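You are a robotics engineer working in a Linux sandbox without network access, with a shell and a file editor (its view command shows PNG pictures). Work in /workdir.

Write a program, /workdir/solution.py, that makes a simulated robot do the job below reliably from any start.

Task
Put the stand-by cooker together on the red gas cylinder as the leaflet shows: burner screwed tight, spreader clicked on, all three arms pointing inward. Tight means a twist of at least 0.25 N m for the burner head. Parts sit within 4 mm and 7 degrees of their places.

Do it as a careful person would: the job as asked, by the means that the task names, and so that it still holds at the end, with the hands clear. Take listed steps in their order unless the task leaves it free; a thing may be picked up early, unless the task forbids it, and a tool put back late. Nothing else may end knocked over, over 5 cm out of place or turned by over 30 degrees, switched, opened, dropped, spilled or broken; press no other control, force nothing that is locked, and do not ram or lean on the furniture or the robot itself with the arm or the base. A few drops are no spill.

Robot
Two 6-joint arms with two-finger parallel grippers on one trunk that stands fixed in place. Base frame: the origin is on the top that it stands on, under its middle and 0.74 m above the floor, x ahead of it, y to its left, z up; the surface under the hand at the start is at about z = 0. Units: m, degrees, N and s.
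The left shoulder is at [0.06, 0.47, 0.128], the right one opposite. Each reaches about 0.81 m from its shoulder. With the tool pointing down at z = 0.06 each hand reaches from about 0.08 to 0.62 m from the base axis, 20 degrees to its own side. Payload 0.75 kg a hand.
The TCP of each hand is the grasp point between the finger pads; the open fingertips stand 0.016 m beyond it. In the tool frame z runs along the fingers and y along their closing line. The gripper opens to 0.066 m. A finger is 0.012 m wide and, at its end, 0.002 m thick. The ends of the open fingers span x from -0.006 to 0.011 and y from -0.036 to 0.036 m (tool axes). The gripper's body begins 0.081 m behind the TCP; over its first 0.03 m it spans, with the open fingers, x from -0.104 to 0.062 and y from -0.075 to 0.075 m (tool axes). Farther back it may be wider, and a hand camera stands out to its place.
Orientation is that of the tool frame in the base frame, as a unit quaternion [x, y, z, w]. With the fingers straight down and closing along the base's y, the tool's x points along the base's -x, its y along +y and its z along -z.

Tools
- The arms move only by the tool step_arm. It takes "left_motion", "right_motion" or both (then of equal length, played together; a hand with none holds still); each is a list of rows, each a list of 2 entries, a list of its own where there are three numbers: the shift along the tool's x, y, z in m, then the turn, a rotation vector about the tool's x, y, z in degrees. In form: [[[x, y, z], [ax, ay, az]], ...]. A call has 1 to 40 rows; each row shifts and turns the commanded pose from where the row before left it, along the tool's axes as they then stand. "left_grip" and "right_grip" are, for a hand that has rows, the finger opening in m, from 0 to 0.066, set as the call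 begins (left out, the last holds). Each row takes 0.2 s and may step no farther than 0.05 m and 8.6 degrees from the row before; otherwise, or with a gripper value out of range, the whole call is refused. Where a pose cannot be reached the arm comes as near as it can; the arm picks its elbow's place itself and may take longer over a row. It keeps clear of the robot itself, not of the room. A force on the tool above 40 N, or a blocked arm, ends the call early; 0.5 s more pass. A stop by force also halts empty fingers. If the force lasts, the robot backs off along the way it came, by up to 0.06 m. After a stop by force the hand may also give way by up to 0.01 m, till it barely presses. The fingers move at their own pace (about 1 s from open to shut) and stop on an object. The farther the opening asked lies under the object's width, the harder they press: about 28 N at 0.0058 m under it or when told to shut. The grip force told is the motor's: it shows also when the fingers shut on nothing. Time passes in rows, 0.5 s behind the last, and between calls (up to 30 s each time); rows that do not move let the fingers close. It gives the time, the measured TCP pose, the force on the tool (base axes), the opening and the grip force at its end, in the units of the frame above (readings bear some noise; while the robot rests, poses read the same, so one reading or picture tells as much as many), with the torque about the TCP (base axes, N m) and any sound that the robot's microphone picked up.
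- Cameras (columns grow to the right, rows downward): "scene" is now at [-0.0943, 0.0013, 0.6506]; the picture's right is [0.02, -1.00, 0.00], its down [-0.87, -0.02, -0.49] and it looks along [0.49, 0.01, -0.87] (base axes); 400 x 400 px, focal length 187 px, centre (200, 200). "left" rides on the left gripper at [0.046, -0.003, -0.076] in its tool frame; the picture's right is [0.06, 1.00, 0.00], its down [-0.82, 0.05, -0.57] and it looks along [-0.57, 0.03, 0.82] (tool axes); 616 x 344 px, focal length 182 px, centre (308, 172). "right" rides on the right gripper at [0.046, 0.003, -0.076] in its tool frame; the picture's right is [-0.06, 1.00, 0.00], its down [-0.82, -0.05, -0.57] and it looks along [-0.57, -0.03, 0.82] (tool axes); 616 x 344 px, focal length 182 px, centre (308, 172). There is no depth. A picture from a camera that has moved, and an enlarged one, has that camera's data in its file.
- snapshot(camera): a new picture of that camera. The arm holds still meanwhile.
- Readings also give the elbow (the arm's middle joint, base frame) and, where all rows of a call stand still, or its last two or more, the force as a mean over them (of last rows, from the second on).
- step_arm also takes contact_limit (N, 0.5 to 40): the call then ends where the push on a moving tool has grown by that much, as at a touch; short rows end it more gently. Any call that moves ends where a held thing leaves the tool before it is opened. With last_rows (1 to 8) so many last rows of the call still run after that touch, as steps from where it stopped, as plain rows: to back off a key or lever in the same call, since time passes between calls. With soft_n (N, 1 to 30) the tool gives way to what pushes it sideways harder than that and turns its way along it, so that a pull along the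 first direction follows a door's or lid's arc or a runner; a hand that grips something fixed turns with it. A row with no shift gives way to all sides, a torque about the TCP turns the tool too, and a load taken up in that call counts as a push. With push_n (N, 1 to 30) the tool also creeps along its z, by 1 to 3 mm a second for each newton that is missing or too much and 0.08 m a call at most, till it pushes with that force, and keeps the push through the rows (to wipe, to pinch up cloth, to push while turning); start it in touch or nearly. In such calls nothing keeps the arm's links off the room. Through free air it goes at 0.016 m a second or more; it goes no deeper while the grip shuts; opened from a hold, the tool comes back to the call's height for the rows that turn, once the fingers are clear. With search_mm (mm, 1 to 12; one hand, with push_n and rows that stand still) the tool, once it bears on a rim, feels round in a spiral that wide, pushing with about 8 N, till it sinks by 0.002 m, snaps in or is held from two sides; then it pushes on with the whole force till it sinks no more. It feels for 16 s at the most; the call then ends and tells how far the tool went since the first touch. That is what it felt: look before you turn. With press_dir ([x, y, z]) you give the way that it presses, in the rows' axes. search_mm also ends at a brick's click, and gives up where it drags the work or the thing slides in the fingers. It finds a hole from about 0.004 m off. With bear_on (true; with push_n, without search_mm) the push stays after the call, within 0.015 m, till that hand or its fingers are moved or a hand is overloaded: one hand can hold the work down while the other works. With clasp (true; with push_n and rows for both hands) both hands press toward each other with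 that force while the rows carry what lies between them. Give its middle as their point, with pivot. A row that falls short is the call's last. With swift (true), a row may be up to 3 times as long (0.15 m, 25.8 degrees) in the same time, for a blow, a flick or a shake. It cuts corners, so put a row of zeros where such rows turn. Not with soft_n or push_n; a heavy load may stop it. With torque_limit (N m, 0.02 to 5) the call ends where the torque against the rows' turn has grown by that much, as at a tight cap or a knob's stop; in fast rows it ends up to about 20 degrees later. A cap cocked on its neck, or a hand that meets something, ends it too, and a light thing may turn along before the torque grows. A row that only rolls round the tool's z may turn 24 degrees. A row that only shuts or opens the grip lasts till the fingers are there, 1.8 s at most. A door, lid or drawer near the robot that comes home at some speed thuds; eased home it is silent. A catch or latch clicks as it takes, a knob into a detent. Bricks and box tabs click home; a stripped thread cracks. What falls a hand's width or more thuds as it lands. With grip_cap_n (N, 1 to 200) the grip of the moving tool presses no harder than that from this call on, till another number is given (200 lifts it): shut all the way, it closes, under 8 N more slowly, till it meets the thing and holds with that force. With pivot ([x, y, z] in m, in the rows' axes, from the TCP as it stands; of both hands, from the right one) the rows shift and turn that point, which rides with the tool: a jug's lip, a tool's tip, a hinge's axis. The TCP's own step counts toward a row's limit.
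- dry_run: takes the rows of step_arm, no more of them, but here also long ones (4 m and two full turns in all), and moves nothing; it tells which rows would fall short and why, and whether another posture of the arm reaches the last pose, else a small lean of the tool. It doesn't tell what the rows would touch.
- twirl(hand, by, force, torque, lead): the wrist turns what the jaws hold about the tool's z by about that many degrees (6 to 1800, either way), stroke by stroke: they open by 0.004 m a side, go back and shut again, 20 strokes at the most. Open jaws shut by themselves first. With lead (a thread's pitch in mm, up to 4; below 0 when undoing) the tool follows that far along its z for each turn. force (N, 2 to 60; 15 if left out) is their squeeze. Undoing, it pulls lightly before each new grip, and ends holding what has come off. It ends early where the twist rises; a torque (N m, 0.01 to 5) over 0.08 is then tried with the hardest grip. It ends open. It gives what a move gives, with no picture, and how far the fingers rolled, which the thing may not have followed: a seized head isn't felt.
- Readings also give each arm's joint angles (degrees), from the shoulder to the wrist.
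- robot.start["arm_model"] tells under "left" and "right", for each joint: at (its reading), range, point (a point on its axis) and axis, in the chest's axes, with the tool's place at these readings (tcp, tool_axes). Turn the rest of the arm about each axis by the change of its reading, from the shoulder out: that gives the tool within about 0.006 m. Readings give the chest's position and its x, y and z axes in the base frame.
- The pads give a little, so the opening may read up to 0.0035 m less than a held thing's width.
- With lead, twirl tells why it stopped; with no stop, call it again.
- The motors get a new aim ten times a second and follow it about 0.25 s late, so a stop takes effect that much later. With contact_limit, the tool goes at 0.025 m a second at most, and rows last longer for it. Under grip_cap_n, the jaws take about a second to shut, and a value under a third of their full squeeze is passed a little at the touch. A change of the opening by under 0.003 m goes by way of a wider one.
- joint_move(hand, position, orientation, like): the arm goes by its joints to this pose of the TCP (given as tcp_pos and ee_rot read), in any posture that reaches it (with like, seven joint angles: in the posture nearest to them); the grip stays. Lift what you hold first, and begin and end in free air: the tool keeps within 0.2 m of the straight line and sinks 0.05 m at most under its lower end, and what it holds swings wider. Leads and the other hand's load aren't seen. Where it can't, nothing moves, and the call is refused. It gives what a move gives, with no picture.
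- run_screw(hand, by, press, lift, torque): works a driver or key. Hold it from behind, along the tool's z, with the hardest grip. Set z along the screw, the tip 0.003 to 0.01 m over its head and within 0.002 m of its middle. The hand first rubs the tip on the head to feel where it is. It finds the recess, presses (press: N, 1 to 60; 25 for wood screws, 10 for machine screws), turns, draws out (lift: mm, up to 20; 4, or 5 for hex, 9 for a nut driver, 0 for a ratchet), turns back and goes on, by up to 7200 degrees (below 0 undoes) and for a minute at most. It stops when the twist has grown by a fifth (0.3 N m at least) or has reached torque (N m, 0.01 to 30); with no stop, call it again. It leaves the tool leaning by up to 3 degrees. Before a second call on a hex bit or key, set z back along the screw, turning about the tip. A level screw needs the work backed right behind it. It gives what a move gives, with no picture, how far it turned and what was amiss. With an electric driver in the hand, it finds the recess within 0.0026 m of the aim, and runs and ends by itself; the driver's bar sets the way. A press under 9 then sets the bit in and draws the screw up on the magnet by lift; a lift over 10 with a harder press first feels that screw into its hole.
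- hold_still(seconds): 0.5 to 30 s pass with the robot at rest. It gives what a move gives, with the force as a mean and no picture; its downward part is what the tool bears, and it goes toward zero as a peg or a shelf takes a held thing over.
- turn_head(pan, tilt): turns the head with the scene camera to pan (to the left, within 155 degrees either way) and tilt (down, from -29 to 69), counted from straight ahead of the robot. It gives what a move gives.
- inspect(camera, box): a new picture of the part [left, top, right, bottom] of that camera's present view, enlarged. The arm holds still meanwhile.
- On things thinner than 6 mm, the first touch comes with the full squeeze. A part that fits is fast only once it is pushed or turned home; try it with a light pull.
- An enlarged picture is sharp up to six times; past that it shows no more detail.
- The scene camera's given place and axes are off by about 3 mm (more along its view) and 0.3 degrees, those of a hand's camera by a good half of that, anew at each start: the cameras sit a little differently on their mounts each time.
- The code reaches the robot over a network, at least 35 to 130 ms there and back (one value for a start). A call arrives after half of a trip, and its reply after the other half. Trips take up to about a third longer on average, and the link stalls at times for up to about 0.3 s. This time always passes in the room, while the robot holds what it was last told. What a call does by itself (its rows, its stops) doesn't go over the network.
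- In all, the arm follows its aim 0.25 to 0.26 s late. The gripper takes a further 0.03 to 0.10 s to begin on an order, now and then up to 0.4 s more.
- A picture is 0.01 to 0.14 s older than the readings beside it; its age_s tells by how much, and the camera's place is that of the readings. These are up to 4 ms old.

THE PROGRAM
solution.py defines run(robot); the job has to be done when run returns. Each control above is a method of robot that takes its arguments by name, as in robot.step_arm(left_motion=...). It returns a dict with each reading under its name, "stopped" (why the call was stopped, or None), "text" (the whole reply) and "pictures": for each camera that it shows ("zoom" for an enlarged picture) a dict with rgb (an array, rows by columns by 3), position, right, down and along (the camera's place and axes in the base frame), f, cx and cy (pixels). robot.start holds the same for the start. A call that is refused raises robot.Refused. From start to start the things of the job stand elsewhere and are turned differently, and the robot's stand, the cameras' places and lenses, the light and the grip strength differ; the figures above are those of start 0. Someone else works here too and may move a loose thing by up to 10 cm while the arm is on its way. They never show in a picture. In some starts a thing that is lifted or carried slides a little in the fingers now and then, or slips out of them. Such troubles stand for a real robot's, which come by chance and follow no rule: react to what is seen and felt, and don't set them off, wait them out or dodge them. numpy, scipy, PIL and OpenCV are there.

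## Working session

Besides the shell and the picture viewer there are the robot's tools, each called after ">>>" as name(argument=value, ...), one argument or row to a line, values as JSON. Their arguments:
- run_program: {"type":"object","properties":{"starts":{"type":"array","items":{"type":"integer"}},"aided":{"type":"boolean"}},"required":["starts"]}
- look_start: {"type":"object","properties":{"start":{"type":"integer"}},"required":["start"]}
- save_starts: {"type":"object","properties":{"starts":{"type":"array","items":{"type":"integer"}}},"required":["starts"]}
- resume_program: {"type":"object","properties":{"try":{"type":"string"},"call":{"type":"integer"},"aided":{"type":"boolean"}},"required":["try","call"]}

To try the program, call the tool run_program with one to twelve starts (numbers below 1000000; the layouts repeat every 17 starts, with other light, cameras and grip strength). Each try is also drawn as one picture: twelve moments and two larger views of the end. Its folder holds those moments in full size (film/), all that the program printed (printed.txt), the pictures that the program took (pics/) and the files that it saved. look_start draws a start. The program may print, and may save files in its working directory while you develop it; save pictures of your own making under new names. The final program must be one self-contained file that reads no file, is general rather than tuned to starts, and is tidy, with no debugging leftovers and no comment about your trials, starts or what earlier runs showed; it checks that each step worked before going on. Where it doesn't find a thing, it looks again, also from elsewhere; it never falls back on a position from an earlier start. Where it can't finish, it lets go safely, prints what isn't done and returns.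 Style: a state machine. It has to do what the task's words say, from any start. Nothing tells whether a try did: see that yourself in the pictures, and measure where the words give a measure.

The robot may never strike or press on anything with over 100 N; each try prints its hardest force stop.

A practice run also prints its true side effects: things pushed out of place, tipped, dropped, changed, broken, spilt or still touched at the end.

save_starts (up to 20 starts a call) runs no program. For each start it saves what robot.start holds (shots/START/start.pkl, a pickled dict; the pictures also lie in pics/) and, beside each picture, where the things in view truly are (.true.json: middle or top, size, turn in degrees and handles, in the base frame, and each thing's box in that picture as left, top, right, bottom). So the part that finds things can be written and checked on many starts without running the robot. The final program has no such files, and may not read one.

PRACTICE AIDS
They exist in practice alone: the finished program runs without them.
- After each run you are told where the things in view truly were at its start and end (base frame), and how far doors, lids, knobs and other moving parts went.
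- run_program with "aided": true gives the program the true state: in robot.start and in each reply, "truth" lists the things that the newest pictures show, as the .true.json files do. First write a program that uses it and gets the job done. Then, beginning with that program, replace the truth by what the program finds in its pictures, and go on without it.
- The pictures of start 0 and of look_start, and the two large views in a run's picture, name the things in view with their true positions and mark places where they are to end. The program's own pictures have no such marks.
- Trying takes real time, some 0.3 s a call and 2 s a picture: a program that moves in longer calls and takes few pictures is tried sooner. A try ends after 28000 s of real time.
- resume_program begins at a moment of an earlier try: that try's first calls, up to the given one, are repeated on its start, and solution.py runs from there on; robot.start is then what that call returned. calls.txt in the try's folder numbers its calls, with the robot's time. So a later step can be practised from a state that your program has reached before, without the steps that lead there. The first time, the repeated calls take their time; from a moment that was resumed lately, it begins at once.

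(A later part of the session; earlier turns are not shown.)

```bash
cd /workdir/dev; cat p60_hand.py p70_plan.py
```

```text
# ---------------------------------------------------------------------------- the hands

class Setback(Exception):
    """A step did not go as it should."""


def zoom_box(pixels, size, margin=6):
    """The part of a picture, of the picture's proportions, that takes in these pixels."""
    low, high = np.clip(pixels.min(0) - margin, 0, size), np.clip(pixels.max(0) + margin, 0, size)
    span = size * np.clip(((high - low) / size).max(), 1 / 6, 1)
    corner = np.clip((low + high - span) / 2, 0, size - span)
    return [int(round(v)) for v in (*corner, *(corner + span))]


class HeadCamera:
    """The camera on the pole."""

    def __init__(self, robot):
        self.robot, self.body, self.whole = robot, Body(Shape(), np.eye(4)), None

    def face(self, pan, tilt):
        self.robot.turn_head(pan=pan, tilt=tilt)
        self.body.place(np.eye(4))
        picture = self.robot.snapshot(camera='scene')['pictures']['scene']
        self.whole = View(picture, self.body, camera_pose(picture))

    def correct(self, thing):
        """Shifts the camera along its view, with a thing that it has found, till that stands on the table."""
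        along = self.whole.camera[:3, 2]
        change = pose(-along * thing.T[2, 3] / along[2])
        self.body.place(change @ self.body.T)
        thing.place(change @ thing.T)

    def view(self, points):
        box = zoom_box(self.whole.project(points), self.whole.size)
        picture = self.robot.inspect(camera='scene', box=box)['pictures']['zoom']
        return View(picture, self.body, camera_pose(picture))


class Hand:
    """One arm with its gripper and camera.  Poses are true ones; joint angles are as they are read."""

    TRIM_DOUBT = np.array([1.5, 1.0, 1.0, 2.5, 2.0, 3.5, 1.0, 1.0, 2.0, 8.0, 8.0, 1.5])
    PARK = np.array([5.0, -37, 102, 0, 114, 5])
    STUCK = 0.06  # a joint isn't asked to move by fewer degrees
    LAGS = np.array([[-0.1, -1.7, -0.75, -0.25, -0.3, -0.2], [0.2, -0.4, 0.3, 0.25, 0.3, 0.2]])  # aim less reading, going down and up
    LAG_DOUBT = np.array([0.3, 1.0, 0.7, 0.5, 0.5, 0.4])

    def __init__(self, robot, name):
        self.robot, self.name, self.reply = robot, name, robot.start
        self.linkage = Linkage(robot.start['arm_model'][name], robot.start['chest position'])
        self.trim = np.zeros(12)  # joint offsets (degrees), shifts of tool and base (mm)
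        self.lags = self.LAGS.copy()
        self.aim, self.adrift, self.parked = self.reading, True, False
        self.picture = robot.start['pictures'][name]
        self.mount = self.read_mount = inv(self.reading) @ camera_pose(self.picture)
        self.body = Body(None, self.pose)

    def value(self, key):
        return self.reply[f'{self.name}_{key}']

    @property
    def reading(self):
        return pose(self.value('tcp_pos'), Rotation.from_quat(self.value('ee_rot')).as_rotvec())

    @property
    def joints(self):
        return self.linkage.inverse(self.reading)

    @property
    def pose(self):
        return self.pose_at(self.joints)

    @property
    def twist(self):
        """The torque with which the wrist turns what it holds."""
        return -np.dot(self.value('moment'), self.pose[:3, 2])

    def pose_at(self, q, trim=None):
        trim = self.trim if trim is None else trim
        return pose(trim[9:] * MM) @ self.linkage.forward(q + trim[:6]) @ pose(trim[6:9] * MM)

    def joints_for(self, T):
        return self.linkage.inverse(pose(-self.trim[9:] * MM) @ T @ pose(-self.trim[6:9] * MM)) - self.trim[:6]

    def balls_at(self, q, balls):
        """Where the forearm and some balls that ride on the tool are, for rows of joint angles."""
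        elbow, wrist, T = self.linkage.links(q + self.trim[:6])
        riders = (balls[:, :3] + self.trim[6:9] * MM) @ np.swapaxes(T[..., :3, :3], -1, -2) + T[..., None, :3, 3]
        forearm = wrist[..., None, :] + np.linspace(0.12, 1, 7)[:, None] * (elbow - wrist)[..., None, :]
        centres = np.concatenate([riders, forearm], -2) + self.trim[9:] * MM
        radii = np.broadcast_to(np.r_[balls[:, 3], np.full(7, 0.036)][:, None], centres.shape[:-1] + (1,))
        return np.concatenate([centres, radii], -1)

    # ---- seeing

    def view(self, points=None):
        """A new picture, enlarged round the points if some are given."""
        if points is None:
            picture = self.robot.snapshot(camera=self.name)['pictures'][self.name]
        else:
            whole = View(self.picture, self.body, self.mount)
            box = zoom_box(whole.project(points), whole.size)
            picture = self.robot.inspect(camera=self.name, box=box)['pictures']['zoom']
        self.body.shape = make_fingers(self.value('width'))
        return View(picture, self.body, self.mount)

    def calibrate(self, looks, body):
        """Learns how the hand truly stands from (view, joint angles) pairs that show a body and the open fingers.

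        Gives the worst miss (mm) that remains."""
        fingers = Body(self.body.shape, np.eye(4), (2, 0.1))
        for view, _ in looks:
            view.carrier, view.mount = Body(None, np.eye(4)), self.read_mount
        fit([(view, fingers) for view, _ in looks], spreads=(3, 2, 1.5, 1, 0.5, 0.3))
        self.mount = inv(fingers.T) @ self.read_mount
        fixes, centre, self.trim = [], apply(body.T, body.shape.middle), 0 * self.trim

        def misses(trim, pairs):
            errors = [self.pose_at(q, trim) @ inv(T) for q, T in pairs]
            return np.ravel([np.r_[(apply(E, centre) - centre) / MM, rotvec(E) / DEG / 0.3] for E in errors])

        def solve(pairs):
            trim = least_squares(lambda t: np.r_[t / self.TRIM_DOUBT, misses(t, pairs)], self.trim).x
            return np.abs(misses(trim, pairs)).max(), trim

        for view, q in looks:
            view.carrier, view.mount = Body(fingers.shape, self.pose_at(q), (10, 4)), self.mount
            if orient(view, body, [view.carrier]) > 0.45:
                fixes.append((q, view.carrier.T))
                self.trim = solve(fixes)[1]
        miss, trim = solve(fixes) if len(fixes) > 2 else (np.inf, 0 * self.trim)
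        if miss > 3 and len(fixes) > 3:
            miss, trim = min(map(solve, itertools.combinations(fixes, 3)), key=lambda result: result[0])
        self.trim = trim
        self.body.T = self.pose
        return miss

    # ---- moving

    def call(self, control, **arguments):
        self.reply = getattr(self.robot, control)(**arguments)
        self.body.T = self.pose
        return self.reply['stopped']

    def play(self, aims, grip=None, **options):
        """Commands these poses, a row each; tells why the arm stopped early, if it did."""
        rows = []
        for T in aims:
            count = int(max(np.array(gap(self.aim, T)) / (0.048, 8.4))) + 1
            for k in range(count):
                D = inv(self.aim) @ between(self.aim, T, 1 / (count - k))
                rows.append([D[:3, 3].tolist(), (rotvec(D) / DEG).tolist()])
                self.aim = self.aim @ pose(D[:3, 3], rotvec(D))
        if grip is not None:
            options[f'{self.name}_grip'] = grip
        for first in range(0, len(rows), 40):
            stopped = self.call('step_arm', **{f'{self.name}_motion': rows[first:first + 40]}, **options)
            if stopped or 'push_n' in options:
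                self.aim, self.adrift = self.reading, True
                return stopped
        return None

    def rest(self, rows=3, **options):
        return self.play([self.aim] * rows, **options)

    def grip(self, width):
        self.rest(1, grip=width)
        return self.value('width')

    def resync(self):
        """Sets the commanded pose outright, as it isn't known exactly after a touch."""
        self.call('joint_move', hand=self.name, position=self.aim[:3, 3].tolist(), like=list(self.value('joint angles')),
                  orientation=Rotation.from_matrix(self.aim[:3, :3]).as_quat().tolist())
        self.adrift = False

    def load(self, q):
        """By how much each joint's lag is to be scaled: the shoulder's grows with the reach."""
        reach = np.linalg.norm((self.linkage.links(q)[1] - self.linkage.shoulder)[:2])
        return np.array([1, max(reach / 0.4, 0.3), 1, 1, 1, 1])

    def glide(self, route, stride, pause=1, learn=False, **options):
        """Moves evenly along joint waypoints, leading each joint by the lag that its friction causes."""
        before = self.joints
        route = np.array([before, *route])
        fine = np.vstack([before, *(np.linspace(a, b, 21)[1:] for a, b in zip(route, route[1:]))])
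        tools = self.linkage.forward(fine)
        turned = Rotation.from_matrix(np.swapaxes(tools[:-1, :3, :3], 1, 2) @ tools[1:, :3, :3]).magnitude() / DEG
        shifted = np.linalg.norm(np.diff(tools[:, :3, 3], axis=0), axis=1)
        effort = np.r_[0, np.cumsum(np.maximum(shifted / stride, turned / 7.0) + 1e-9)]
        count = int(np.ceil(effort[-1])) + 1
        paces = np.cumsum(np.r_[0.5, np.ones(count - 2), 0.5]) * effort[-1] / (count - 1)
        aims, stuck, way = [], before, np.zeros(6)
        for q in np.array([np.interp(paces, effort, column) for column in fine.T]).T:
            moves = np.abs(q - stuck) > self.STUCK
            way, stuck = np.where(moves, np.sign(q - stuck), way), np.where(moves, q, stuck)
            aims.append(self.linkage.forward(q + self.load(q) * (self.lags.mean(0) + way * (self.lags[1] - self.lags[0]) / 2)))
        self.parked = False
        stopped = self.play(aims + aims[-1:] * pause, **options)
        if learn and not stopped:
            after, goal = self.joints, route[-1]
            for j in np.nonzero(way)[0]:
                side, moved = int(way[j] > 0), abs(after[j] - before[j]) > 0.05
                change = goal[j] - after[j] if moved else way[j] * np.clip(abs(goal[j] - after[j]), 0.12, 0.4)
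                self.lags[side, j] += 0.5 * change
            self.lags = np.clip(self.lags, self.LAGS - self.LAG_DOUBT, self.LAGS + self.LAG_DOUBT)
        return stopped

    def follow(self, route, stride=0.035, pause=3, **options):
        stopped = self.glide(route, stride, pause, learn=True, **options)
        if stopped:
            raise Setback(f'the {self.name} hand was stopped: {stopped}')

    def trace(self, poses):
        """Joint waypoints through some poses, as far as the joints' limits allow."""
        q = np.unwrap(np.vstack([self.joints, self.joints_for(np.array(poses))]), period=360, axis=0)[1:]
        return np.clip(q, *(self.linkage.limits + [3, -3]).T)

    def straight(self, T):
        return self.trace([between(self.pose, T, share) for share in (0.25, 0.5, 0.75, 1)])

    def line(self, T, stride=0.008, **options):
        self.follow(self.straight(T), stride, **options)

    def slopes(self, point):
        """How far a degree of each joint moves a point of the tool."""
        q = self.joints
        return (self.pose_at(q + 0.1 * np.eye(6)) - self.pose_at(q))[:, :3] @ np.r_[point, 1] / 0.1

    def centre(self, point, target, within, tries=6):
        """Brings a point of the tool over a target, mostly by the joints that stick the least."""
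        for _ in range(tries):
            miss = target - apply(self.pose, point)
            level = abs(miss[2]) < 1.5 * MM
            if level and np.linalg.norm(miss[:2]) < within:
                return
            ease, axes = ([1, 0, 0.1, 0.8, 1.5, 0], 2) if level else ([1, 0.5, 0.1, 0.8, 1.5, 0], 3)
            change = ease * (np.linalg.pinv(self.slopes(point).T[:axes] * ease, 0.02) @ miss[:axes])
            self.follow([self.joints + change], 0.004, pause=2)

    def dip(self, point, depth):
        """Lowers a point of the tool by the shoulder alone, so that no other joint breaks loose."""
        first = self.linkage.inverse(self.aim)
        last = first.copy()
        last[1] = self.joints[1] - depth / self.slopes(point)[1, 2] + self.lags[1, 1] * self.load(first)[1]
        stopped = self.play(self.linkage.forward(np.vstack([np.linspace(first, last, 6)[1:], last, last])))
        if stopped:
            raise Setback(f'the {self.name} hand was stopped: {stopped}')


# ---------------------------------------------------------------------------- finding a way

class Room:
    """What a hand has to keep clear of: bodies, and a floor that stands for all low things.

    Bare points (the fingers, what they hold) may be given a lower floor than balls."""

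    FAR, FLOOR = 0.05, 0.045

    def __init__(self, bodies, floor=FLOOR):
        self.floor = floor
        self.blocks = [(body.world @ T, *sizes) for body in bodies for T, *sizes in body.shape.blocks]

    def clearance(self, balls):
        """The least distance to anything, for each set of balls."""
        flat = balls.reshape(-1, 4)
        least = np.minimum(flat[:, 2] - np.where(flat[:, 3] > 0, self.FLOOR, self.floor), self.FAR + flat[:, 3])
        x, y = np.ascontiguousarray(flat[:, :2].T)
        for T, half, r, wall in self.blocks:
            reach = np.abs(T[:2, :3]) @ (half + [r, r, 0]) + self.FAR + 0.036
            near = np.nonzero((np.abs(x - T[0, 3]) < reach[0]) & (np.abs(y - T[1, 3]) < reach[1]))[0]
            a, b, c = (np.abs(apply(inv(T), flat[near, :3])) - half).T
            side = np.hypot(np.maximum(a, 0), np.maximum(b, 0)) + np.minimum(np.maximum(a, b), 0) - r
            side = np.maximum(side, -side - wall)
            distance = np.hypot(np.maximum(side, 0), np.maximum(c, 0)) + np.minimum(np.maximum(side, c), 0)
            least[near] = np.minimum(least[near], distance)
        return (least - flat[:, 3]).reshape(balls.shape[:-1]).min(-1)


def strain(q):
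    """How ill a posture suits fine work: 0 for a good one, infinite past the joints' limits."""
    shoulder, elbow, roll, pitch, spin = (q[..., j] for j in range(1, 6))
    excess = [(65 - elbow) / 18, (pitch - 112) / 8, (35 - pitch) / 10, (np.abs(roll) - 65) / 25, (np.abs(spin) - 150) / 15]
    allowed = ((elbow > 20) & (elbow < 150) & (shoulder > -75) & (shoulder < 85) & (pitch > 12) & (pitch < 123)
               & (np.abs(roll) < 125) & (np.abs(spin) < 171))
    return np.where(allowed, (np.maximum(excess, 0) ** 2).sum(0), np.inf)


def crowding(clearance, wanted=0.016):
    """The cost of working so near to other things."""
    return np.where(clearance > 2.5 * MM, (np.maximum(wanted - clearance, 0) / 0.006) ** 2, np.inf)


def find_route(start, goal, clearance, margin=0.02):
    """Joint waypoints from start to goal that keep a margin, or as much of it as the ends allow."""
    weights = np.array([8, 8, 6, 3, 3, 1.5]) * MM  # about how far a degree moves the hand

    def length(a, b):
        return np.linalg.norm((a - b) * weights, axis=-1)

    ends = clearance(np.array([start, goal]))

    def free(a, b):
        q = np.linspace(a, b, int(length(a, b) / 0.015) + 2)
        needed = np.minimum(np.minimum(ends[0] + 0.15 * length(q, start), ends[1] + 0.15 * length(q, goal)) - 3 * MM, margin)
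        return (clearance(q) >= needed).all()

    if free(start, goal):
        return [goal]
    dice = np.random.default_rng(0)
    for spread in (0.5, 1.0, 1.5, 2.0):
        shares = np.clip(dice.uniform(-0.3, 1.3, (160, 1)), 0, 1)
        vias = start + shares * (goal - start) + spread * (dice.normal(size=(160, 6)) * [8, 10, 12, 8, 12, 10] - [0, 14, 0, 0, 0, 0])
        vias = vias[np.isfinite(strain(vias))]
        vias = vias[clearance(vias) > margin]
        firsts = [v for v in vias[np.argsort(length(vias, start))[:40]] if free(start, v)]
        lasts = [v for v in vias[np.argsort(length(vias, goal))[:40]] if free(v, goal)]
        pairs = sorted(itertools.product(firsts, lasts), key=lambda p: length(start, p[0]) + length(*p) + length(p[1], goal))
        for a, b in pairs[:60]:
            if free(a, b):
                return [a, b, goal]
    raise Setback('no free way was found')


def looking(point, distance, yaw, lean):
    """A tool pose whose camera has a point at this distance, in the clear beyond the fingertips."""
    return pose(point) @ downward(yaw, lean) @ shift(0.24 * distance - 0.046, 0, 0.076 - distance)
```

```bash
cd /workdir/dev; cat p80_scene.py
```

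```text
# ---------------------------------------------------------------------------- the things of the job

def spun(T, step, span=360):
    return [turn('z', a) @ T for a in range(0, span, step)]


def around(reach, step, rise=0.0):
    """Shifts across the table, and up and down by a rise."""
    return grid((reach, step), (reach, step), (rise, rise or 1))


class Thing(Body):
    """Something to be found.

    rests are the poses in which it may stand or lie at the origin; sway (degrees) and heave (mm) tell how
    far it may seem to be off them.  It is sought in steps of step, and the likeness sure proves it."""

    name, make, rests, sway, heave, sure, step = '', None, [np.eye(4)], (0.3, 0.3, 3), 0, 0.5, 0.005

    def __init__(self, T=np.eye(4), parent=None):
        super().__init__(type(self).make(), T, parent=parent)
        self.known = False

    @property
    def located(self):
        """Whether it is known where this is, or what it sits on; a thing in a hand doesn't count."""
        return getattr(self.chain[-1], 'known', False)

    @property
    def resting(self):
        """The pose to be expected, without the lean and height that a hand's errors lend it."""
        top = apply(self.T, [0, 0, 0.14])
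        return shift(*top[:2]) @ turn('z', heading(self.T[:3, 0]))


class Leaflet(Thing):
    name, make, sway, sure, step = 'leaflet', make_leaflet, (0.2, 1, 2), 0.5, 0.01
    rests = [turn('z', a) for a in range(-15, 16, 3)]


class Cylinder(Thing):
    name, make, heave, sure = 'cylinder', make_cylinder, 4, 0.54

    @property
    def rests(self):
        return spun(turn('z', heading(self.T[:3, 0]) - 60), 5, 120)


class Socket(Thing):
    name, make, sure = 'socket', make_socket, 0.56


class Holder(Thing):
    name, make, rests, sure = 'arm holder', make_holder, spun(np.eye(4), 8), 0.58


class Part(Thing):
    """Something to be mounted.

    grasps are (cost, tool pose) pairs, which may be turned by any of spins; the fingers come from stand_off
    away, opened to opening, read within widths when they hold, and let go by opening to parting.
    entry, release and seat are the heights of its foot over the cylinder's bottom where it meets what
    takes it, where it is let go and where it ends; play (mm, degrees) is how loosely it sits there."""

    spins, stand_off, lifts, step = spun(np.eye(4), 10), 0.05, (0.06,), 0.004
    grasps, opening, widths, parting = [], 0.066, (0, 0), 0.066
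    entry, release, seat, play = 0, 0, 0, (0.3, 0.5)
    slide = 0.012  # how far it can slide in the fingers
    aside = 0.0  # how far it has to be held aside for the cylinder to be seen
    strayed = False  # whether it has been lost from a hand or from its place

    @property
    def resting(self):
        return self.world


class Shield(Part):
    name, make, sway, sure = 'wind shield', make_shield, (1, 1, 0), 0.48
    grasps = [((lean / 20) ** 2, shift(-0.055, 0, 0.028) @ downward(90, lean) @ shift(z=-0.008)) for lean in range(-30, 31, 10)]
    opening, widths, parting, aside = 0.026, (0.0008, 0.006), 0.018, 0.09
    entry, release, seat, play = 0.178, 0.160, 0.158, ((1, 1, 0.3), 0.5)


class Head(Part):
    name, make, sway, sure = 'burner head', make_head, (5, 5, 0), 0.47
    rests = [shift(z=0.002)] + spun(shift(z=0.026) @ turn('y', 73) @ shift(z=-0.039), 12)
    widths, pitch = (0.046, 0.054), 0.0015
    entry, release, seat, play = 0.178, 0.167, 0.160, ((0.3, 0.3, 1.5), 0.5)

    @staticmethod
    def grasp(lean):
        return shift(z=0.047) @ downward(0, lean) @ shift(z=-0.005)

    @property
    def grasps(self):
        return [(((lean - 15) / 25) ** 2, self.grasp(lean)) for lean in range(-60, 61, 10)]


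class Spreader(Part):
    name, make, rests, sway, sure, step = 'flame spreader', make_spreader, [shift(z=0.004)], (8, 8, 0), 0.55, 0.003
    grasps = [((lean / 20) ** 2, shift(z=0.009) @ downward(0, lean) @ shift(-0.002, 0, -0.01 - abs(lean) * 0.08 * MM))
              for lean in range(-30, 31, 10)]
    opening, widths, parting = 0.062, (0.037, 0.046), 0.056
    entry, release, seat = 0.2235, 0.2165, 0.2165


class Arm(Part):
    name, make, sway, sure = 'pot support arm', make_arm, (1.5, 1.5, 3), 0.55
    rests = [T for side in (-90, 90) for T in spun(shift(z=0.004) @ turn('x', side) @ shift(z=-0.07), 8)]
    spins, stand_off, lifts, slide = [np.eye(4)], 0.078, (0.012, 0.03, 0.06), 0.045
    # By its flat sides or by its edges, so that the camera keeps its foot in sight; by the fingertips if it lies.
    grasps = [((height - 0.06) / 0.012 + cost + (lean / 45) ** 2, shift(z=height) @ downward(yaw, lean))
              for cost, yaw, leans in ((0, 0, (0, 10, 20, 30, 40)), (1, -90, (35, 42, 50, 57)), (1, 90, (35, 42, 50, 57)))
              for height in (0.06, 0.066, 0.072) for lean in leans if height * np.sin(lean * DEG) < 0.051]
    grasps += [(4, shift(z=0.054) @ downward(yaw, lean) @ shift(z=-0.013)) for yaw in (-90, 90) for lean in (58, 64, 70)]
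    opening, widths, parting = 0.028, (0.005, 0.0115), 0.018
    entry, release, seat, play = 0.158, 0.135, 0.128, (0.4, 1)


SOCKETS = [turn('z', 120 * k) @ shift(0.075) @ turn('z', 180) for k in range(3)]
SLOTS = [shift(0, y, 0.015) @ turn('y', 1) for y in (-0.055, 0, 0.055)]


class Lost(Setback):
    """A thing is not where it was."""

    def __init__(self, thing):
        super().__init__(f'the {thing.name} is not where it was')
        self.thing = thing


class Scene:
    """Where the things are, and the looks that tell."""

    TILES = [np.array(list(itertools.product((0.03, 0.62), ys, (0, 0.05)))) for ys in ((0.04, 0.5), (-0.33, 0.14))]

    def __init__(self):
        self.stand = Body(make_stand(), np.eye(4))
        self.leaflet, self.cylinder, self.holder = Leaflet(), Cylinder(), Holder()
        self.shield, self.head, self.spreader = Shield(), Head(), Spreader()
        self.arms = [Arm(parent=self.holder).expect(T, Arm.play) for T in SLOTS]
        self.sockets = [Socket(T, self.cylinder) for T in SOCKETS]
        self.parts = [self.shield, self.head, self.spreader, *self.arms]
        self.things = [self.leaflet, self.cylinder, self.holder, *self.parts, *self.sockets]
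        self.mounted = []

    def arm_at(self, base, T):
        return next((arm for arm in self.arms if arm.parent is base and np.linalg.norm((arm.T - T)[:2, 3]) < 0.02), None)

    def socket_at(self, place):
        return min(self.sockets, key=lambda socket: gap(socket.T, place))

    def lose(self, thing):
        """Notes that it is no longer known where a thing is."""
        thing.place(thing.world, None)
        thing.known, thing.strayed = False, True
        self.mounted = [part for part in self.mounted if part is not thing]

    def family(self, thing):
        """A thing and what sits on it."""
        return [other for other in self.things if thing in other.chain]

    def others(self, thing=None):
        """The known things that are neither this one, nor on it, nor in a hand."""
        return [other for other in self.things if thing not in other.chain and other.located]

    def room(self, without=None, floor=Room.FLOOR):
        return Room([self.stand, *self.others(without)], floor)

    def cast(self, view, without=()):
        """The bodies that may hide something in a view."""
        return [view.carrier, *(thing for thing in self.others() + self.held if thing not in without)]

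    def whole(self, thing, members=None):
        """The shape of a thing together with what sits on it, or of some of these, in the thing's frame."""
        shape = Shape(thing.shape.hue)
        for member in members or self.family(thing):
            shape.add(member.shape, inv(thing.world) @ member.world)
        return shape

    def spot(self, thing, camera, views):
        """Seeks a thing where it last was, then all over the table in some views; tells whether it is found."""
        shape, others, doubt = self.whole(thing), [camera.body, *self.others(thing)], ((4, 4, thing.heave), thing.sway)
        places = grid((0.34, thing.step), (0.45, thing.step), (0, 1)) + [0.35, 0.08, 0]
        probes = np.c_[places + 0.015 * UP, np.zeros(len(places))][:, None]
        places = places[self.room(thing, floor=-1).clearance(probes) > 0.012]

        def guesses():
            if thing.known:
                yield thing.world
            for view in views:
                results = sweep(view, shape, thing.rests, places, thing.step, doubt, others)
                middles = np.array([apply(guess.T, shape.middle) for _, guess in results])
                for k in leaders([likeness - 0.55 * thing.sure for likeness, _ in results] or [0], middles, 0.02, 2):
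                    yield results[k][1].T

        for T in guesses():
            view, step = camera.view(margin(apply(T, shape.corners), 0.015)), thing.step / 2
            rests = [pose((apply(T, shape.middle) - apply(R, shape.middle)) * [1, 1, 0]) @ R for R in thing.rests]
            likeness, guess = best(sweep(view, shape, rests, around(0.02, step), step, doubt, others))
            if likeness > thing.sure:
                thing.place(guess.T, None)
                thing.known = True
                return True
        return False

    def recall(self, part, camera):
        """Seeks a strayed part in the holder and on the cylinder; tells whether it is found."""
        berths = [(self.cylinder, np.eye(4))]
        if part in self.arms:
            berths = [(self.holder, T @ shift(z=-part.seat)) for T in SLOTS] + [(self.cylinder, T) for T in SOCKETS]
        for base, place in berths:
            if base.known and not self.arm_at(base, place):
                part.place(base.world @ place @ shift(z=part.seat), base)
                view = camera.view(margin(apply(part.world, part.shape.corners), 0.02))
                if self.fathom(view, part, place) > part.sure:
                    return True
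        self.lose(part)
        return False

    def sight(self, hand, thing, reach=0.018):
        """Finds a thing again with a hand's camera, near where it was."""
        view = hand.view(margin(apply(thing.world, thing.shape.corners), reach))
        likeness, guess = best(sweep(view, self.whole(thing), [thing.resting], around(reach, 0.002, 0.004), 0.002,
                                     (3, thing.sway), self.cast(view, self.family(thing)), 3))
        if likeness < 0.75 * thing.sure:
            raise Lost(thing)
        thing.place(guess.T)
        if thing is self.cylinder:
            self.swivel(view)

    def swivel(self, view):
        """Finds out from its sockets whether the cylinder has been turned."""
        cylinder, riders = self.cylinder, self.sockets + [arm for arm in self.arms if arm.parent is self.cylinder]
        shape, others = self.whole(cylinder, riders), self.cast(view, riders)
        poses = [cylinder.T @ turn('z', a) for a in range(-24, 25)]
        likeness, guess = best(sweep(view, shape, poses, around(MM, MM), 1.5 * MM, (0.7, (0.1, 0.1, 1)), others, 3))
        if likeness > max(Socket.sure, view.match(Body(shape, cylinder.T), others) + 0.15):
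            cylinder.place(guess.T)

    @property
    def held(self):
        return [thing for thing in self.things if thing.parent not in (None, *self.things)]

    def refine(self, views, doubts, spreads=(1.2, 0.8, 0.5, 0.3)):
        """Fits things, with what sits on them, to views from one place; gives each one's best match."""
        members = [member for thing in doubts for member in self.family(thing)]
        others = self.cast(views[0])
        for thing, doubt in doubts.items():
            thing.expect(thing.T, doubt)
        fit([(view, member) for view in views for member in members], others, spreads, trust=0.15)
        for thing in doubts:
            thing.expect(thing.T)
        return {member: max(view.match(member, others) for view in views) for member in members}

    def seek(self, view, thing, frame, poses, shifts, doubt):
        """Finds a thing that may have shifted; a frame on it is tried at some poses and shifts.  Gives its likeness."""
        shape, others = Shape(thing.shape.hue).add(thing.shape, inv(frame)), self.cast(view, self.family(thing))
        stayed = Body(shape, thing.world @ frame, doubt)
        fit([(view, stayed)], others, (1, 0.7, 0.5, 0.3), trust=0.15)
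        stay = view.likeness(stayed, others)
        likeness, found = best(sweep(view, shape, poses, shifts, MM, doubt, others, 4))
        if likeness < stay + 0.08:
            likeness, found = stay, stayed
        thing.place(found.T @ inv(frame))
        return likeness

    def gauge(self, view, part, grasp):
        """Finds how a part sits in the fingers, where it may have slid or swung."""
        tool = part.world @ grasp
        across = unit(np.cross(tool[:3, 1], UP))
        down = np.cross(tool[:3, 1], across)
        shifts = (grid((0.008, MM), (part.slide / 2 + 0.004, MM)) + [0, part.slide / 2 - 0.004]) @ [across, down]
        poses = [tool @ turn('y', a) for a in range(-24, 25, 2)]
        return self.seek(view, part, grasp, poses, shifts, ((1.5, 0.4, 1.5), (0.7, 2, 0.7)))

    def fathom(self, view, part, place):
        """Finds how deep a part sits in its place."""
        depth = (part.entry - part.seat) / 2
        middle = part.parent.world @ place @ shift(z=part.seat + depth)
        return self.seek(view, part, np.eye(4), [middle], grid((0.002, MM), (0.002, MM), (depth + 0.002, MM)), (1, 1))

    def hoisted(self, view, height):
        """Whether the holder has come up with an arm that was raised by some height."""
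        holder, start = self.holder, self.holder.T
        shifts = grid((0.004, MM), (0.004, MM), (height / 2, MM))
        likeness = self.seek(view, holder, np.eye(4), [shift(z=height / 2) @ start], shifts, (1.5, 1.5))
        rise = holder.T[2, 3] - start[2, 3]
        holder.place(start)
        return likeness > 0.5 and rise > 6 * MM

    def sheathed(self, view, arm):
        """Whether an arm's foot is hidden, as it is inside a socket."""
        eye = apply(inv(arm.world), view.camera[:3, 3])
        pixels = view.project(apply(arm.world, unit(eye * [1, 1, 0]) * 3 * MM + np.outer([2, 3, 4, 5], UP) * MM))
        return not view.holds(pixels).all() or sample(view.tint(GREY_HUE), pixels).mean() < 0.5

    def seated(self, part, loose):
        """Whether a part on the cylinder sits as it should, or, if it may be loose, as it should when just let go."""
        place = self.socket_at(part.T).T if part in self.arms else np.eye(4)
        off = inv(place) @ part.T
        highest = (part.release if loose and part is self.head else part.seat) + 4.5 * MM
        return np.linalg.norm(off[:2, 3]) < 3 * MM and off[2, 3] < highest and angle(off[:3, 2], UP) < 6

    def mount(self, part):
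        place = self.socket_at(part.T).T if part in self.arms else np.eye(4)
        part.expect(place @ shift(z=part.T[2, 3] if part is self.head else part.seat), part.play)
        if part not in self.mounted:
            self.mounted.append(part)


def margin(points, width):
    """Points that take in some others with a margin."""
    return np.vstack([points[::5] + width * way for way in (*np.eye(3), *-np.eye(3))])


def best(results):
    return results[0] if results else (0.0, None)
```

```bash
cd /workdir/dev; cat p90_moves.py
```

```text
# ---------------------------------------------------------------------------- choosing grasps and postures

Move = namedtuple('Move', 'hand part spin grasp place')
HOVER = 0.025  # how far over its place a carried part halts


class Planner:
    """Chooses the hand, grasp and posture for each step."""

    def __init__(self, scene, hands):
        self.scene, self.hands = scene, hands
        self.shunned = []  # (hand, joint angles) where something went wrong

    def cost(self, hand, tools, weights, room, width):
        """The cost of passing through some tool poses, for many choices of each."""
        q = hand.joints_for(np.stack(tools, -3))
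        cost = (strain(q) * weights).sum(-1)
        fine = np.isfinite(cost)
        if fine.any():
            cost[fine] += crowding(room.clearance(hand.balls_at(q[fine], hand_balls(width))).min(-1))
        for other, bad in self.shunned:
            cost += (other is hand) * 2 * np.exp(-(((q[..., 0, :] - bad) / 15) ** 2).sum(-1))
        return cost

    def taking(self, hand, part, tools, room):
        backs = [tools @ shift(z=-share * part.stand_off) for share in (0.5, 1)]
        return self.cost(hand, [tools, *backs, shift(z=part.lifts[-1]) @ tools], [0.5, 0.1, 0.1, 0.2], room, part.opening)

    def placing(self, hand, part, tools, room):
        """tools are the poses that would hold the part at the height of the cylinder's bottom."""
        entry, seated, over = (shift(z=z) @ tools for z in (part.entry, part.seat, part.entry + HOVER))
        return self.cost(hand, [entry, seated, over, seated @ shift(z=-part.stand_off)], [0.8, 0.2, 0.1, 0.1], room, part.parting)

    def places(self, part):
        """Where on the cylinder a part may go."""
        if not isinstance(part, Arm):
            return np.array(part.spins)
        return np.array([T for T in SOCKETS if not self.scene.arm_at(self.scene.cylinder, T)])

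    def move(self, part):
        """The best way to mount a round part."""
        room, options = self.scene.room(part, floor=-0.01), []
        costs, grasps = (np.array(column) for column in zip(*part.grasps))
        spins = np.array(part.spins)
        for hand in self.hands:
            take = self.taking(hand, part, part.world @ spins @ grasps[:, None], room)
            put = self.placing(hand, part, self.scene.cylinder.resting @ spins @ grasps[:, None], room)
            options += [(costs[k] + take[k].min() + put[k].min(), Move(hand, part, spins[take[k].argmin()], grasps[k], spins[put[k].argmin()]))
                        for k in range(len(grasps))]
        return cheapest(options, f'no hand can take the {part.name} to its place')

    def onward(self, move):
        """The best place for a part as it now sits in the hand."""
        places = self.places(move.part)
        costs = self.placing(move.hand, move.part, self.scene.cylinder.resting @ places @ inv(move.part.T), self.scene.room())
        if isinstance(move.part, Arm):
            costs += 1000 * np.array([gap(T, move.place)[0] for T in places])
        return move._replace(place=cheapest(zip(costs, places), f'the {move.part.name} cannot be brought to its place'))

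    def lookout(self, move):
        """A posture near its place from which the held part leaves the cylinder in sight."""
        hand, part = move[:2]
        C, over = self.scene.cylinder.resting, shift(z=part.entry + HOVER) @ inv(part.T)
        last = hand.joints_for(C @ move.place @ over)
        if not part.aside:
            return last
        tools = C @ np.array(part.spins) @ shift(part.aside) @ over
        q = hand.joints_for(tools)
        costs = self.cost(hand, [tools], [0.3], self.scene.room(), part.parting) + np.abs(q - last) @ [3, 3, 3, 1, 1, 0.3] / 50
        return cheapest(zip(costs, q), 'the cylinder cannot be seen past the part')

    def laying(self, hand, part):
        """The tool pose that lays a held part on the free table before the robot, as flat as may be."""
        points = np.vstack([apply(part.T, part.shape.skin), [(0, 0, 0.02)]])
        tools, costs = [], []
        for yaw, lean in itertools.product(range(0, 360, 30), range(-60, 61, 10)):
            R = downward(yaw, lean)
            R[:3, 3] = -apply(R @ part.T, part.shape.middle) * [1, 1, 0] + (2 * MM - apply(R, points)[:, 2].min()) * UP
            for place in grid((0.08, 0.04), (0.2, 0.04), (0, 1)) + [0.2, 0.05, 0]:
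                tools.append(pose(place) @ R)
                costs.append(apply(R @ part.T, part.shape.middle)[2] / 0.003)
        tools, room = np.array(tools), self.scene.room(floor=-0.02)
        costs += self.cost(hand, [tools, shift(z=0.06) @ tools], [0.5, 0.1], room, part.opening)
        middles = (tools @ part.T @ np.r_[part.shape.middle, 1]) * [1, 1, 0, 0] + [0, 0, 0.01, 0]
        costs += crowding(self.scene.room(floor=-1).clearance(middles[:, None]) - 0.04, 0.01)
        return cheapest(zip(costs, tools), f'there is no room to lay the {part.name} down')

    def arm_move(self):
        """The first move of the cheapest way to fill the sockets; an arm may change hands by way of a socket."""
        scene, sample = self.scene, self.scene.arms[0]
        C = scene.cylinder.resting
        arms = [scene.arm_at(scene.cylinder, T) for T in SOCKETS]
        arms += [arm for arm in scene.arms if arm.located and arm not in arms]
        spots = [C @ T @ shift(z=sample.seat) for T in SOCKETS] + [arm.world for arm in arms[3:]]
        fixed = [scene.stand] + [thing for thing in scene.others() if thing not in scene.arms]
        costs, grasps = (np.array(column) for column in zip(*sample.grasps))
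        queue, order = [(0.0, 0, frozenset(k for k, arm in enumerate(arms) if arm), None)], itertools.count(1)
        reached = {}
        while queue and frozenset(range(3)) not in reached:
            so_far, _, taken, first = heapq.heappop(queue)
            if taken in reached:
                continue
            reached[taken] = (so_far - 1000 * sum(k < 3 for k in taken), first)
            for source, hand in itertools.product(taken, self.hands):
                room = Room(fixed + [Body(sample.shape, spots[k]) for k in taken - {source}], -0.003)
                take = costs + self.taking(hand, sample, spots[source] @ grasps, room)
                for goal in set(range(3)) - taken if np.isfinite(take).any() else ():
                    total = 4 + take + self.placing(hand, sample, C @ SOCKETS[goal] @ grasps, room)
                    move = first or Move(hand, arms[source], np.eye(4), grasps[total.argmin()], SOCKETS[goal])
                    if np.isfinite(total.min()):
                        heapq.heappush(queue, (so_far + total.min(), next(order), taken - {source} | {goal}, move))
        move = cheapest(reached.values(), '')
        if move is None:
            raise Setback('no hand can take an arm to a free socket')
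        return move

    def stroke(self):
        """The best way to turn the mounted head: a hand, a grasp, and the headings at which a stroke begins and ends."""
        head, options = self.scene.head, []
        axis, headings = pose(self.scene.cylinder.resting[:3, 3] + head.seat * UP), np.arange(540, -540, -10)
        spins = np.array([turn('z', a) for a in headings])
        for hand, lean in itertools.product(self.hands, (0, 8, 16, 24, 32)):
            grasp = head.grasp(lean)
            tools = axis @ spins @ grasp
            costs = 0.3 * self.cost(hand, [tools, shift(z=0.03) @ tools], [1, 0.01], self.scene.room(head), head.opening)
            q = hand.joints_for(tools)
            for first, count in itertools.product(range(36), range(6, 33, 2)):
                run = slice(first, first + count + 1)
                if np.abs(np.diff(q[run], axis=0)).max() < 25:
                    options.append((costs[run].mean() + lean / 8 + 25 / count, (hand, grasp, headings[run][0], headings[run][-1])))
        return cheapest(options, 'no hand can turn the burner head')

    def views(self, hand, thing, point, distance):
        """Postures from which a hand's camera has a point in sight: (cost, joint angles, direction), the best first."""
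        tools = np.array([looking(point, distance, yaw, lean) for yaw in range(0, 360, 15) for lean in (0, 15, 30, 45)])
        q, eyes = hand.joints_for(tools), (tools @ hand.mount)[:, :3, 3]
        sights = point + np.linspace(0.3, 0.9, 8)[:, None] * (eyes - point)[:, None]
        clear = np.minimum(self.scene.room().clearance(hand.balls_at(q, hand_balls(0.066))) - 0.035,
                           self.scene.room(thing).clearance(np.pad(sights, ((0, 0), (0, 0), (0, 1)))) - 0.01)
        costs = np.where(clear > 0, strain(q), np.inf)
        return [(costs[k], q[k], unit(eyes[k] - point)) for k in np.argsort(costs) if costs[k] < 5]


def cheapest(options, complaint):
    cost, choice = min(options, key=lambda option: option[0], default=(np.inf, None))
    if not np.isfinite(cost):
        raise Setback(complaint)
    return choice
```

```bash
cd /workdir/dev; cat p95_job.py
```

```text
# ---------------------------------------------------------------------------- the job

class Job:
    """The state machine.  Each state is a method that gives the next state; a setback leads to recover."""

    HEAD_ANGLES = [(8, 55), (25, 50), (-10, 62)]
    DITHER = np.array([(0, 0), (0, 0), (1, 0), (-1, 0), (0, 1), (0, -1), (1.5, 1.5), (-1.5, -1.5), (1.5, -1.5), (-1.5, 1.5)]) * MM
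    TIGHT, PATIENCE = 0.55, 8

    def __init__(self, robot):
        self.robot, self.scene, self.camera = robot, Scene(), HeadCamera(robot)
        self.hands = [Hand(robot, name) for name in ('right', 'left')]
        self.planner = Planner(self.scene, self.hands)
        self.hand, self.move, self.origin, self.trouble = self.hands[0], None, None, None
        self.closeup = None
        self.calibrated, self.tight, self.clicked = [], False, False
        self.setbacks = Counter()

    def run(self):
        state = self.survey
        while state:
            try:
                state = state()
            except (Setback, self.robot.Refused) as trouble:
                print(f'{state.__name__}: {trouble}')
                self.trouble, step = trouble, (self.undone + [None])[0]
                self.setbacks[step] += 1
                state = None if state == self.give_up else self.recover if self.setbacks[step] <= self.PATIENCE else self.give_up
        print('Not done: ' + ', '.join(self.undone) if self.undone else 'The cooker is put together.')

    @property
    def undone(self):
        scene = self.scene
        steps = [('wind shield on the stud', scene.shield in scene.mounted), ('burner head on the stud', scene.head in scene.mounted),
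                 ('burner head screwed tight', self.tight), ('flame spreader clicked on', scene.spreader in scene.mounted)]
        steps += [(f'arm {k + 1} in its socket', k < sum(arm in scene.mounted for arm in scene.arms)) for k in range(3)]
        return [name for name, done in steps if not done]

    # ---- getting about

    def travel(self, goal, grip=None):
        """Takes the working hand, with what it holds, through free air to a posture."""
        hand, room = self.hand, self.scene.room()
        balls = np.vstack([hand_balls(max(hand.value('width'), grip or 0))]
                          + [np.pad(apply(part.T, part.shape.skin), ((0, 0), (0, 1))) for part in self.scene.held if part.parent is hand.body])
        route = find_route(hand.joints, goal, lambda q: room.clearance(hand.balls_at(q, balls)))
        if hand.adrift:
            hand.resync()
        hand.follow(route, grip=grip)

    def park(self):
        if not self.hand.parked:
            self.travel(Hand.PARK)
            self.hand.parked = True

    def use(self, hand):
        if hand is not self.hand:
            self.park()
            self.hand = hand

    def withdraw(self, opening, distance):
        """Lets go and draws the hand back along its fingers."""
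        self.hand.grip(opening)
        self.hand.line(self.hand.pose @ shift(z=-distance), 0.012)

    # ---- finding things

    def survey(self):
        """Seeks all loose things with the head's camera."""
        scene = self.scene
        for hand in self.hands:
            self.use(hand)
            self.park()
        for angles in self.HEAD_ANGLES:
            self.camera.face(*angles)
            tiles = [self.camera.view(points) for points in Scene.TILES]
            scene.spot(scene.leaflet, self.camera, [self.camera.whole])
            if scene.spot(scene.cylinder, self.camera, tiles):
                self.camera.correct(scene.cylinder)
            scene.spot(scene.holder, self.camera, tiles[::-1])
            for part in scene.parts:
                if part.parent is None and not (part.strayed and not part.known and scene.recall(part, self.camera)):
                    scene.spot(part, self.camera, tiles)
            if scene.cylinder.known and scene.holder.known and scene.leaflet.known:
                break
        for part in scene.parts:
            if part.parent is scene.cylinder and scene.seated(part, loose=True) and (part is not scene.spreader or self.clicked):
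                scene.mount(part)
        if not scene.cylinder.known:
            raise Setback('the cylinder was not found')
        return self.calibrate

    def calibrate(self):
        """Learns each hand's errors from four unlike views of the cylinder."""
        cylinder = self.scene.cylinder
        for hand in self.hands:
            if hand in self.calibrated:
                continue
            self.use(hand)
            options, chosen, looks = self.planner.views(hand, cylinder, apply(cylinder.T, [0, 0, 0.14]), 0.22), [], []
            for _ in range(min(4, len(options))):
                chosen.append(max(options, key=lambda o: min([np.linalg.norm(o[1] - c[1]) for c in chosen], default=0) / 30 - o[0]))
            for _, q, _ in sorted(chosen, key=lambda option: option[1][5]):
                self.travel(q, 0.066)
                looks.append((hand.view(), hand.joints))
            if len(looks) < 3 or hand.calibrate(looks, Body(self.scene.whole(cylinder), cylinder.T)) > 4:
                raise Setback(f'the {hand.name} hand could not be calibrated')
            self.calibrated.append(hand)
        return self.choose

    def search(self, thing):
        """Seeks a thing with the hands' cameras: first behind the cylinder, then all over the table."""
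        behind = self.scene.cylinder.T[:3, 3] * 1.6 + 0.05 * UP
        for point in [behind, *itertools.product((0.45, 0.2), (0.25, 0.0, -0.2), (0.05,))]:
            options = [(o[0] + 3 * (1 - o[2][2]), (hand, o[1])) for hand in self.hands for o in self.planner.views(hand, thing, np.array(point), 0.26)]
            if options:
                hand, q = cheapest(options, '')
                self.use(hand)
                self.travel(q)
                if self.scene.spot(thing, hand, [hand.view()]):
                    return
        raise Setback(f'the {thing.name} was not found')

    # ---- the steps

    def choose(self):
        """Goes to the leaflet's first step that isn't done."""
        scene = self.scene
        if scene.held:
            return self.carry
        if scene.head in scene.mounted and not self.tight:
            return self.screw
        loose = [part for part in scene.parts if part not in scene.mounted]
        if not loose:
            return self.finish
        for part in loose if loose[0] in scene.arms else loose[:1]:
            if not part.located:
                self.search(part.chain[-1])
        self.move = self.planner.arm_move() if loose[0] in scene.arms else self.planner.move(loose[0])
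        return self.pick

    def approach(self, part, grasp, focus):
        """Brings the open fingers round a part; focus is the part, or the thing that it sits on."""
        hand = self.hand
        self.travel(hand.joints_for(part.world @ grasp @ shift(z=-part.stand_off)), part.opening)
        self.scene.sight(hand, focus)
        hand.line(part.world @ grasp @ shift(z=-part.stand_off), 0.012)
        for back in (0.022, 0.0):
            hand.line(part.world @ grasp @ shift(z=-back), contact_limit=18)
            self.behold(part, focus)
        for _ in range(2):
            if gap(hand.pose, part.world @ grasp)[0] > 2 * MM:
                hand.centre(np.zeros(3), (part.world @ grasp)[:3, 3], 1.0 * MM)
                self.behold(part, focus)

    def behold(self, part, focus):
        """Checks from close by where a part is."""
        view = self.hand.view(margin(apply(part.world, part.shape.corners), 0.025 if focus is not part else 0.008))
        matches = self.scene.refine([view], {focus: (2, np.minimum(focus.sway, 1.0) + 0.3)}, (2, 1.2, 0.8, 0.5))
        if max(matches.values()) < 0.4:
            raise Lost(focus)
        if matches[part] < 0.25:
            raise Lost(part)

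    def close_on(self, part):
        self.hand.grip(0)
        if not self.holds(part):
            raise Setback(f'the fingers did not get hold of the {part.name}')

    def pick(self):
        hand, part, spin, grasp, _ = self.move
        self.use(hand)
        self.approach(part, spin @ grasp, part.chain[-1])
        self.close_on(part)
        self.origin = part.parent, part.world
        off = inv(hand.pose) @ part.world @ spin @ grasp
        part.place(hand.pose @ pose(off[:3, 3] * [1, 0, 1], rotvec(off) * [0, 1, 0]) @ inv(grasp), hand.body)
        if part in self.scene.mounted:
            self.scene.mounted.remove(part)
        return self.lift

    def lift(self):
        """Raises the part in stages; an arm is put back if it slides in the fingers or takes the holder along."""
        (hand, part), (base, origin), start = self.move[:2], self.origin, self.hand.pose
        up = origin[:3, 2] if base else UP
        for height in part.lifts:
            hand.line(pose(height * up) @ start, 0.008)
            view = self.gauge()
            risen = (part.world - origin)[:3, 3] @ up
            slid = base and risen < min(height - 0.008, 0.04)
            if slid or base is self.scene.holder and self.scene.hoisted(view, height):
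                hand.line(pose(-risen * up) @ hand.pose, 0.005)
                part.place(origin, base)
                self.withdraw(part.parting, part.stand_off)
                raise Setback(f'the {part.name} slid in the fingers' if slid else 'the holder came up with the arm')
        return self.carry

    def holds(self, part):
        return part.widths[0] < self.hand.value('width') < part.widths[1]

    def gauge(self):
        """Checks that the part is in the fingers, and how; gives the view."""
        hand, part = self.move[:2]
        if not self.holds(part):
            raise Setback(f'the {part.name} is no longer held')
        view = hand.view(margin(apply(part.world, part.shape.corners), part.slide))
        if self.scene.gauge(view, part, self.move.grasp) < 0.3:
            raise Setback(f'the {part.name} is not seen in the fingers')
        return view

    def holding_at(self, height):
        """The tool pose that has the held part over its place, with its foot at a height on the cylinder."""
        return self.scene.cylinder.world @ self.move.place @ shift(z=height) @ inv(self.move.part.T)

    def carry(self):
        self.use(self.move.hand)
        try:
            self.move = self.planner.onward(self.move)
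        except Setback:
            return self.lay
        self.travel(self.planner.lookout(self.move))
        self.scene.sight(self.hand, self.scene.cylinder)
        self.travel(self.hand.joints_for(self.holding_at(self.move.part.entry + HOVER)))
        self.gauge()
        return self.mate

    @property
    def foot(self):
        """Where the held part's foot is, counted from its place and from the cylinder's bottom."""
        return (inv(self.scene.cylinder.world @ self.move.place) @ self.move.part.world)[:3, 3]

    def look(self):
        """Measures the held part against the cylinder; gives its foot."""
        hand, part, scene = self.hand, self.move.part, self.scene
        place = scene.cylinder.world @ self.move.place
        views = [hand.view(margin(apply(part.world, part.shape.corners), 0.04)), hand.view(margin(apply(place, [[0, 0, part.entry]]), 0.03))]
        matches = scene.refine(views, {part: (0.5, 0.5), scene.cylinder: (1.0, 0.2)})
        if matches.pop(part) < 0.3:
            raise Setback(f'the {part.name} has moved in the fingers')
        if max(matches.values()) < 0.25 or part in scene.arms and matches[scene.socket_at(self.move.place)] < 0.5:
            raise Lost(scene.cylinder)
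        self.closeup = views[1]
        return self.foot

    def mate(self):
        """Sets the part on with light pecks, till it is seen to have entered."""
        hand, part, rise = self.hand, self.move.part, 2.5 * MM
        for offset in self.DITHER:
            hand.line(self.holding_at(part.entry + 3 * rise), 0.006)
            foot = self.look()
            for _ in range(4):
                sinking = hand.slopes(part.T[:3, 3])[1]
                target = apply(self.scene.cylinder.world @ self.move.place, [*offset, part.entry]) + sinking / sinking[2] * rise
                miss = target - part.world[:3, 3]
                if np.linalg.norm(miss[:2]) < 0.5 * MM and abs(miss[2]) < 1.5 * MM:
                    break
                hand.centre(part.T[:3, 3], target, 0.3 * MM)
                foot = self.look()
            hand.dip(part.T[:3, 3], foot[2] - part.entry + 4.5 * MM)
            if self.look()[2] < part.entry - 2.2 * MM:
                return self.click if part is self.scene.spreader else self.lower
            hand.line(shift(z=3 * rise) @ hand.pose, 0.006)
            self.gauge()
        raise Setback(f'the {part.name} would not go in')

    def lower(self):
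        """Lowers the part that has entered, a little at a time."""
        hand, part, stalls = self.hand, self.move.part, 0
        while stalls < 3:
            before = self.foot[2]
            if part in self.scene.arms and before < part.entry - 0.014 and not self.scene.sheathed(self.closeup, part):
                raise Lost(self.scene.cylinder)
            if before < part.release + 2 * MM:
                return self.release
            hand.glide(hand.straight(self.holding_at(max(before - 0.009, part.release - MM))), 0.003, pause=3)
            stalls += before - self.look()[2] < 2 * MM
        raise Setback(f'the {part.name} sticks on its way down')

    def click(self):
        hand = self.hand
        for force in (14, 19, 25):
            hand.rest(12, push_n=force, press_dir=(-UP @ hand.pose[:3, :3]).tolist())
            if re.search('snap|click', hand.reply['text']):
                self.clicked = True
                return self.release
        raise Setback('the flame spreader did not click')

    def release(self):
        part, place = self.move.part, self.move.place
        height = min((inv(self.scene.cylinder.world) @ part.world)[2, 3], part.release)
        part.place(self.scene.cylinder.world @ place @ shift(z=height if part is self.scene.head else part.seat), self.scene.cylinder)
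        self.withdraw(part.parting, part.stand_off)
        return self.check

    def inspect(self, part, place, loose):
        """Sees that a part sits in its place."""
        hand, scene = self.hand, self.scene
        scene.sight(hand, scene.cylinder)
        if scene.fathom(hand.view(margin(apply(part.world, part.shape.corners), 0.015)), part, place) < 0.35:
            raise Lost(part)
        if not scene.seated(part, loose):
            raise Setback(f'the {part.name} does not sit right')
        scene.mount(part)

    def check(self):
        self.inspect(self.move.part, self.move.place, loose=True)
        return self.choose

    def lay(self):
        """Lays the held part on the table."""
        hand, part = self.move[:2]
        self.use(hand)
        tool = self.planner.laying(hand, part)
        self.travel(hand.joints_for(shift(z=0.06) @ tool))
        hand.glide(hand.straight(tool), 0.006, pause=3, contact_limit=18)
        self.scene.lose(part)
        hand.grip(part.opening)
        hand.glide(hand.straight(shift(z=0.06) @ hand.pose), 0.01, pause=3)
        return self.survey

    def screw(self):
        """Turns the burner head clockwise, stroke by stroke, till it resists."""
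        scene, head = self.scene, self.scene.head
        hand, grasp, first, last = self.planner.stroke()
        self.use(hand)
        head.expect(turn('z', -heading(scene.cylinder.T[:3, 0])) @ shift(z=head.T[2, 3]), head.play)
        self.approach(head, turn('z', first) @ grasp, scene.cylinder)
        for _ in range(int(2600 / (first - last)) + 1):
            self.close_on(head)
            start = hand.pose
            stopped = hand.glide(self.arc(start, last - first, 1.0), 0.03, pause=2, torque_limit=0.2)
            if stopped and 'torque' not in stopped:
                raise Setback(f'the {hand.name} hand was stopped: {stopped}')
            turned = wrap(heading(hand.pose[:3, 1]) - heading(start[:3, 1]) - (last - first) / 2) + (last - first) / 2
            head.expect(shift(z=max(head.T[2, 3] + head.pitch * turned / 360, head.seat) - head.T[2, 3]) @ head.T, head.play)
            if stopped and self.tighten():
                self.withdraw(head.opening, head.stand_off)
                self.inspect(head, np.eye(4), loose=False)
                self.tight = True
                return self.choose
            hand.grip(head.opening)
            hand.follow(self.arc(hand.pose, -turned, 0.0), 0.03)
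            self.behold(head, scene.cylinder)
            spin = turn('z', first - heading(head.world[:3, 0]))
            hand.line(head.world @ spin @ grasp, 0.004)
        raise Setback('the burner head does not get tight')

    def arc(self, start, degrees, lead):
        """Joint waypoints that swing the tool round the cylinder's axis."""
        C = self.scene.cylinder.world
        swings = np.linspace(0, degrees, int(abs(degrees) / 10) + 2)[1:]
        return self.hand.trace([C @ shift(z=lead * (Head.pitch * a / 360 - MM)) @ turn('z', a) @ inv(C) @ start for a in swings])

    def tighten(self):
        """Turns on in small steps; tells whether the head has come tight."""
        hand, C = self.hand, self.scene.cylinder.world
        for _ in range(14):
            if hand.play([C @ turn('z', -2) @ inv(C) @ hand.aim] * 4):
                return False
            if hand.twist > self.TIGHT:
                return True
        return False

    # ---- ends and setbacks

    def finish(self):
        self.park()

    def recover(self):
        """Gets the hand clear, with its part if it still has it, and looks at everything anew."""
        hand, scene = self.hand, self.scene
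        self.planner.shunned.append((hand, hand.joints))
        if isinstance(self.trouble, Lost):
            scene.lose(self.trouble.thing)
        carried = [part for part in scene.held if part.parent is hand.body]
        if carried and not self.holds(carried[0]):
            scene.lose(carried.pop())
        if hand.pose[2, 3] < 0.3 and not hand.parked:
            if not carried:
                hand.grip(min(0.066, max(hand.value('width') + 0.012, 0.02)))
            clear = shift(z=0.045) @ hand.pose if carried else hand.pose @ shift(z=-0.06)
            hand.glide(hand.straight(clear), 0.01, pause=3)
        return self.survey

    def give_up(self):
        self.recover()
        if self.scene.held:
            self.lay()
        self.park()


def run(robot):
    Job(robot).run()
```

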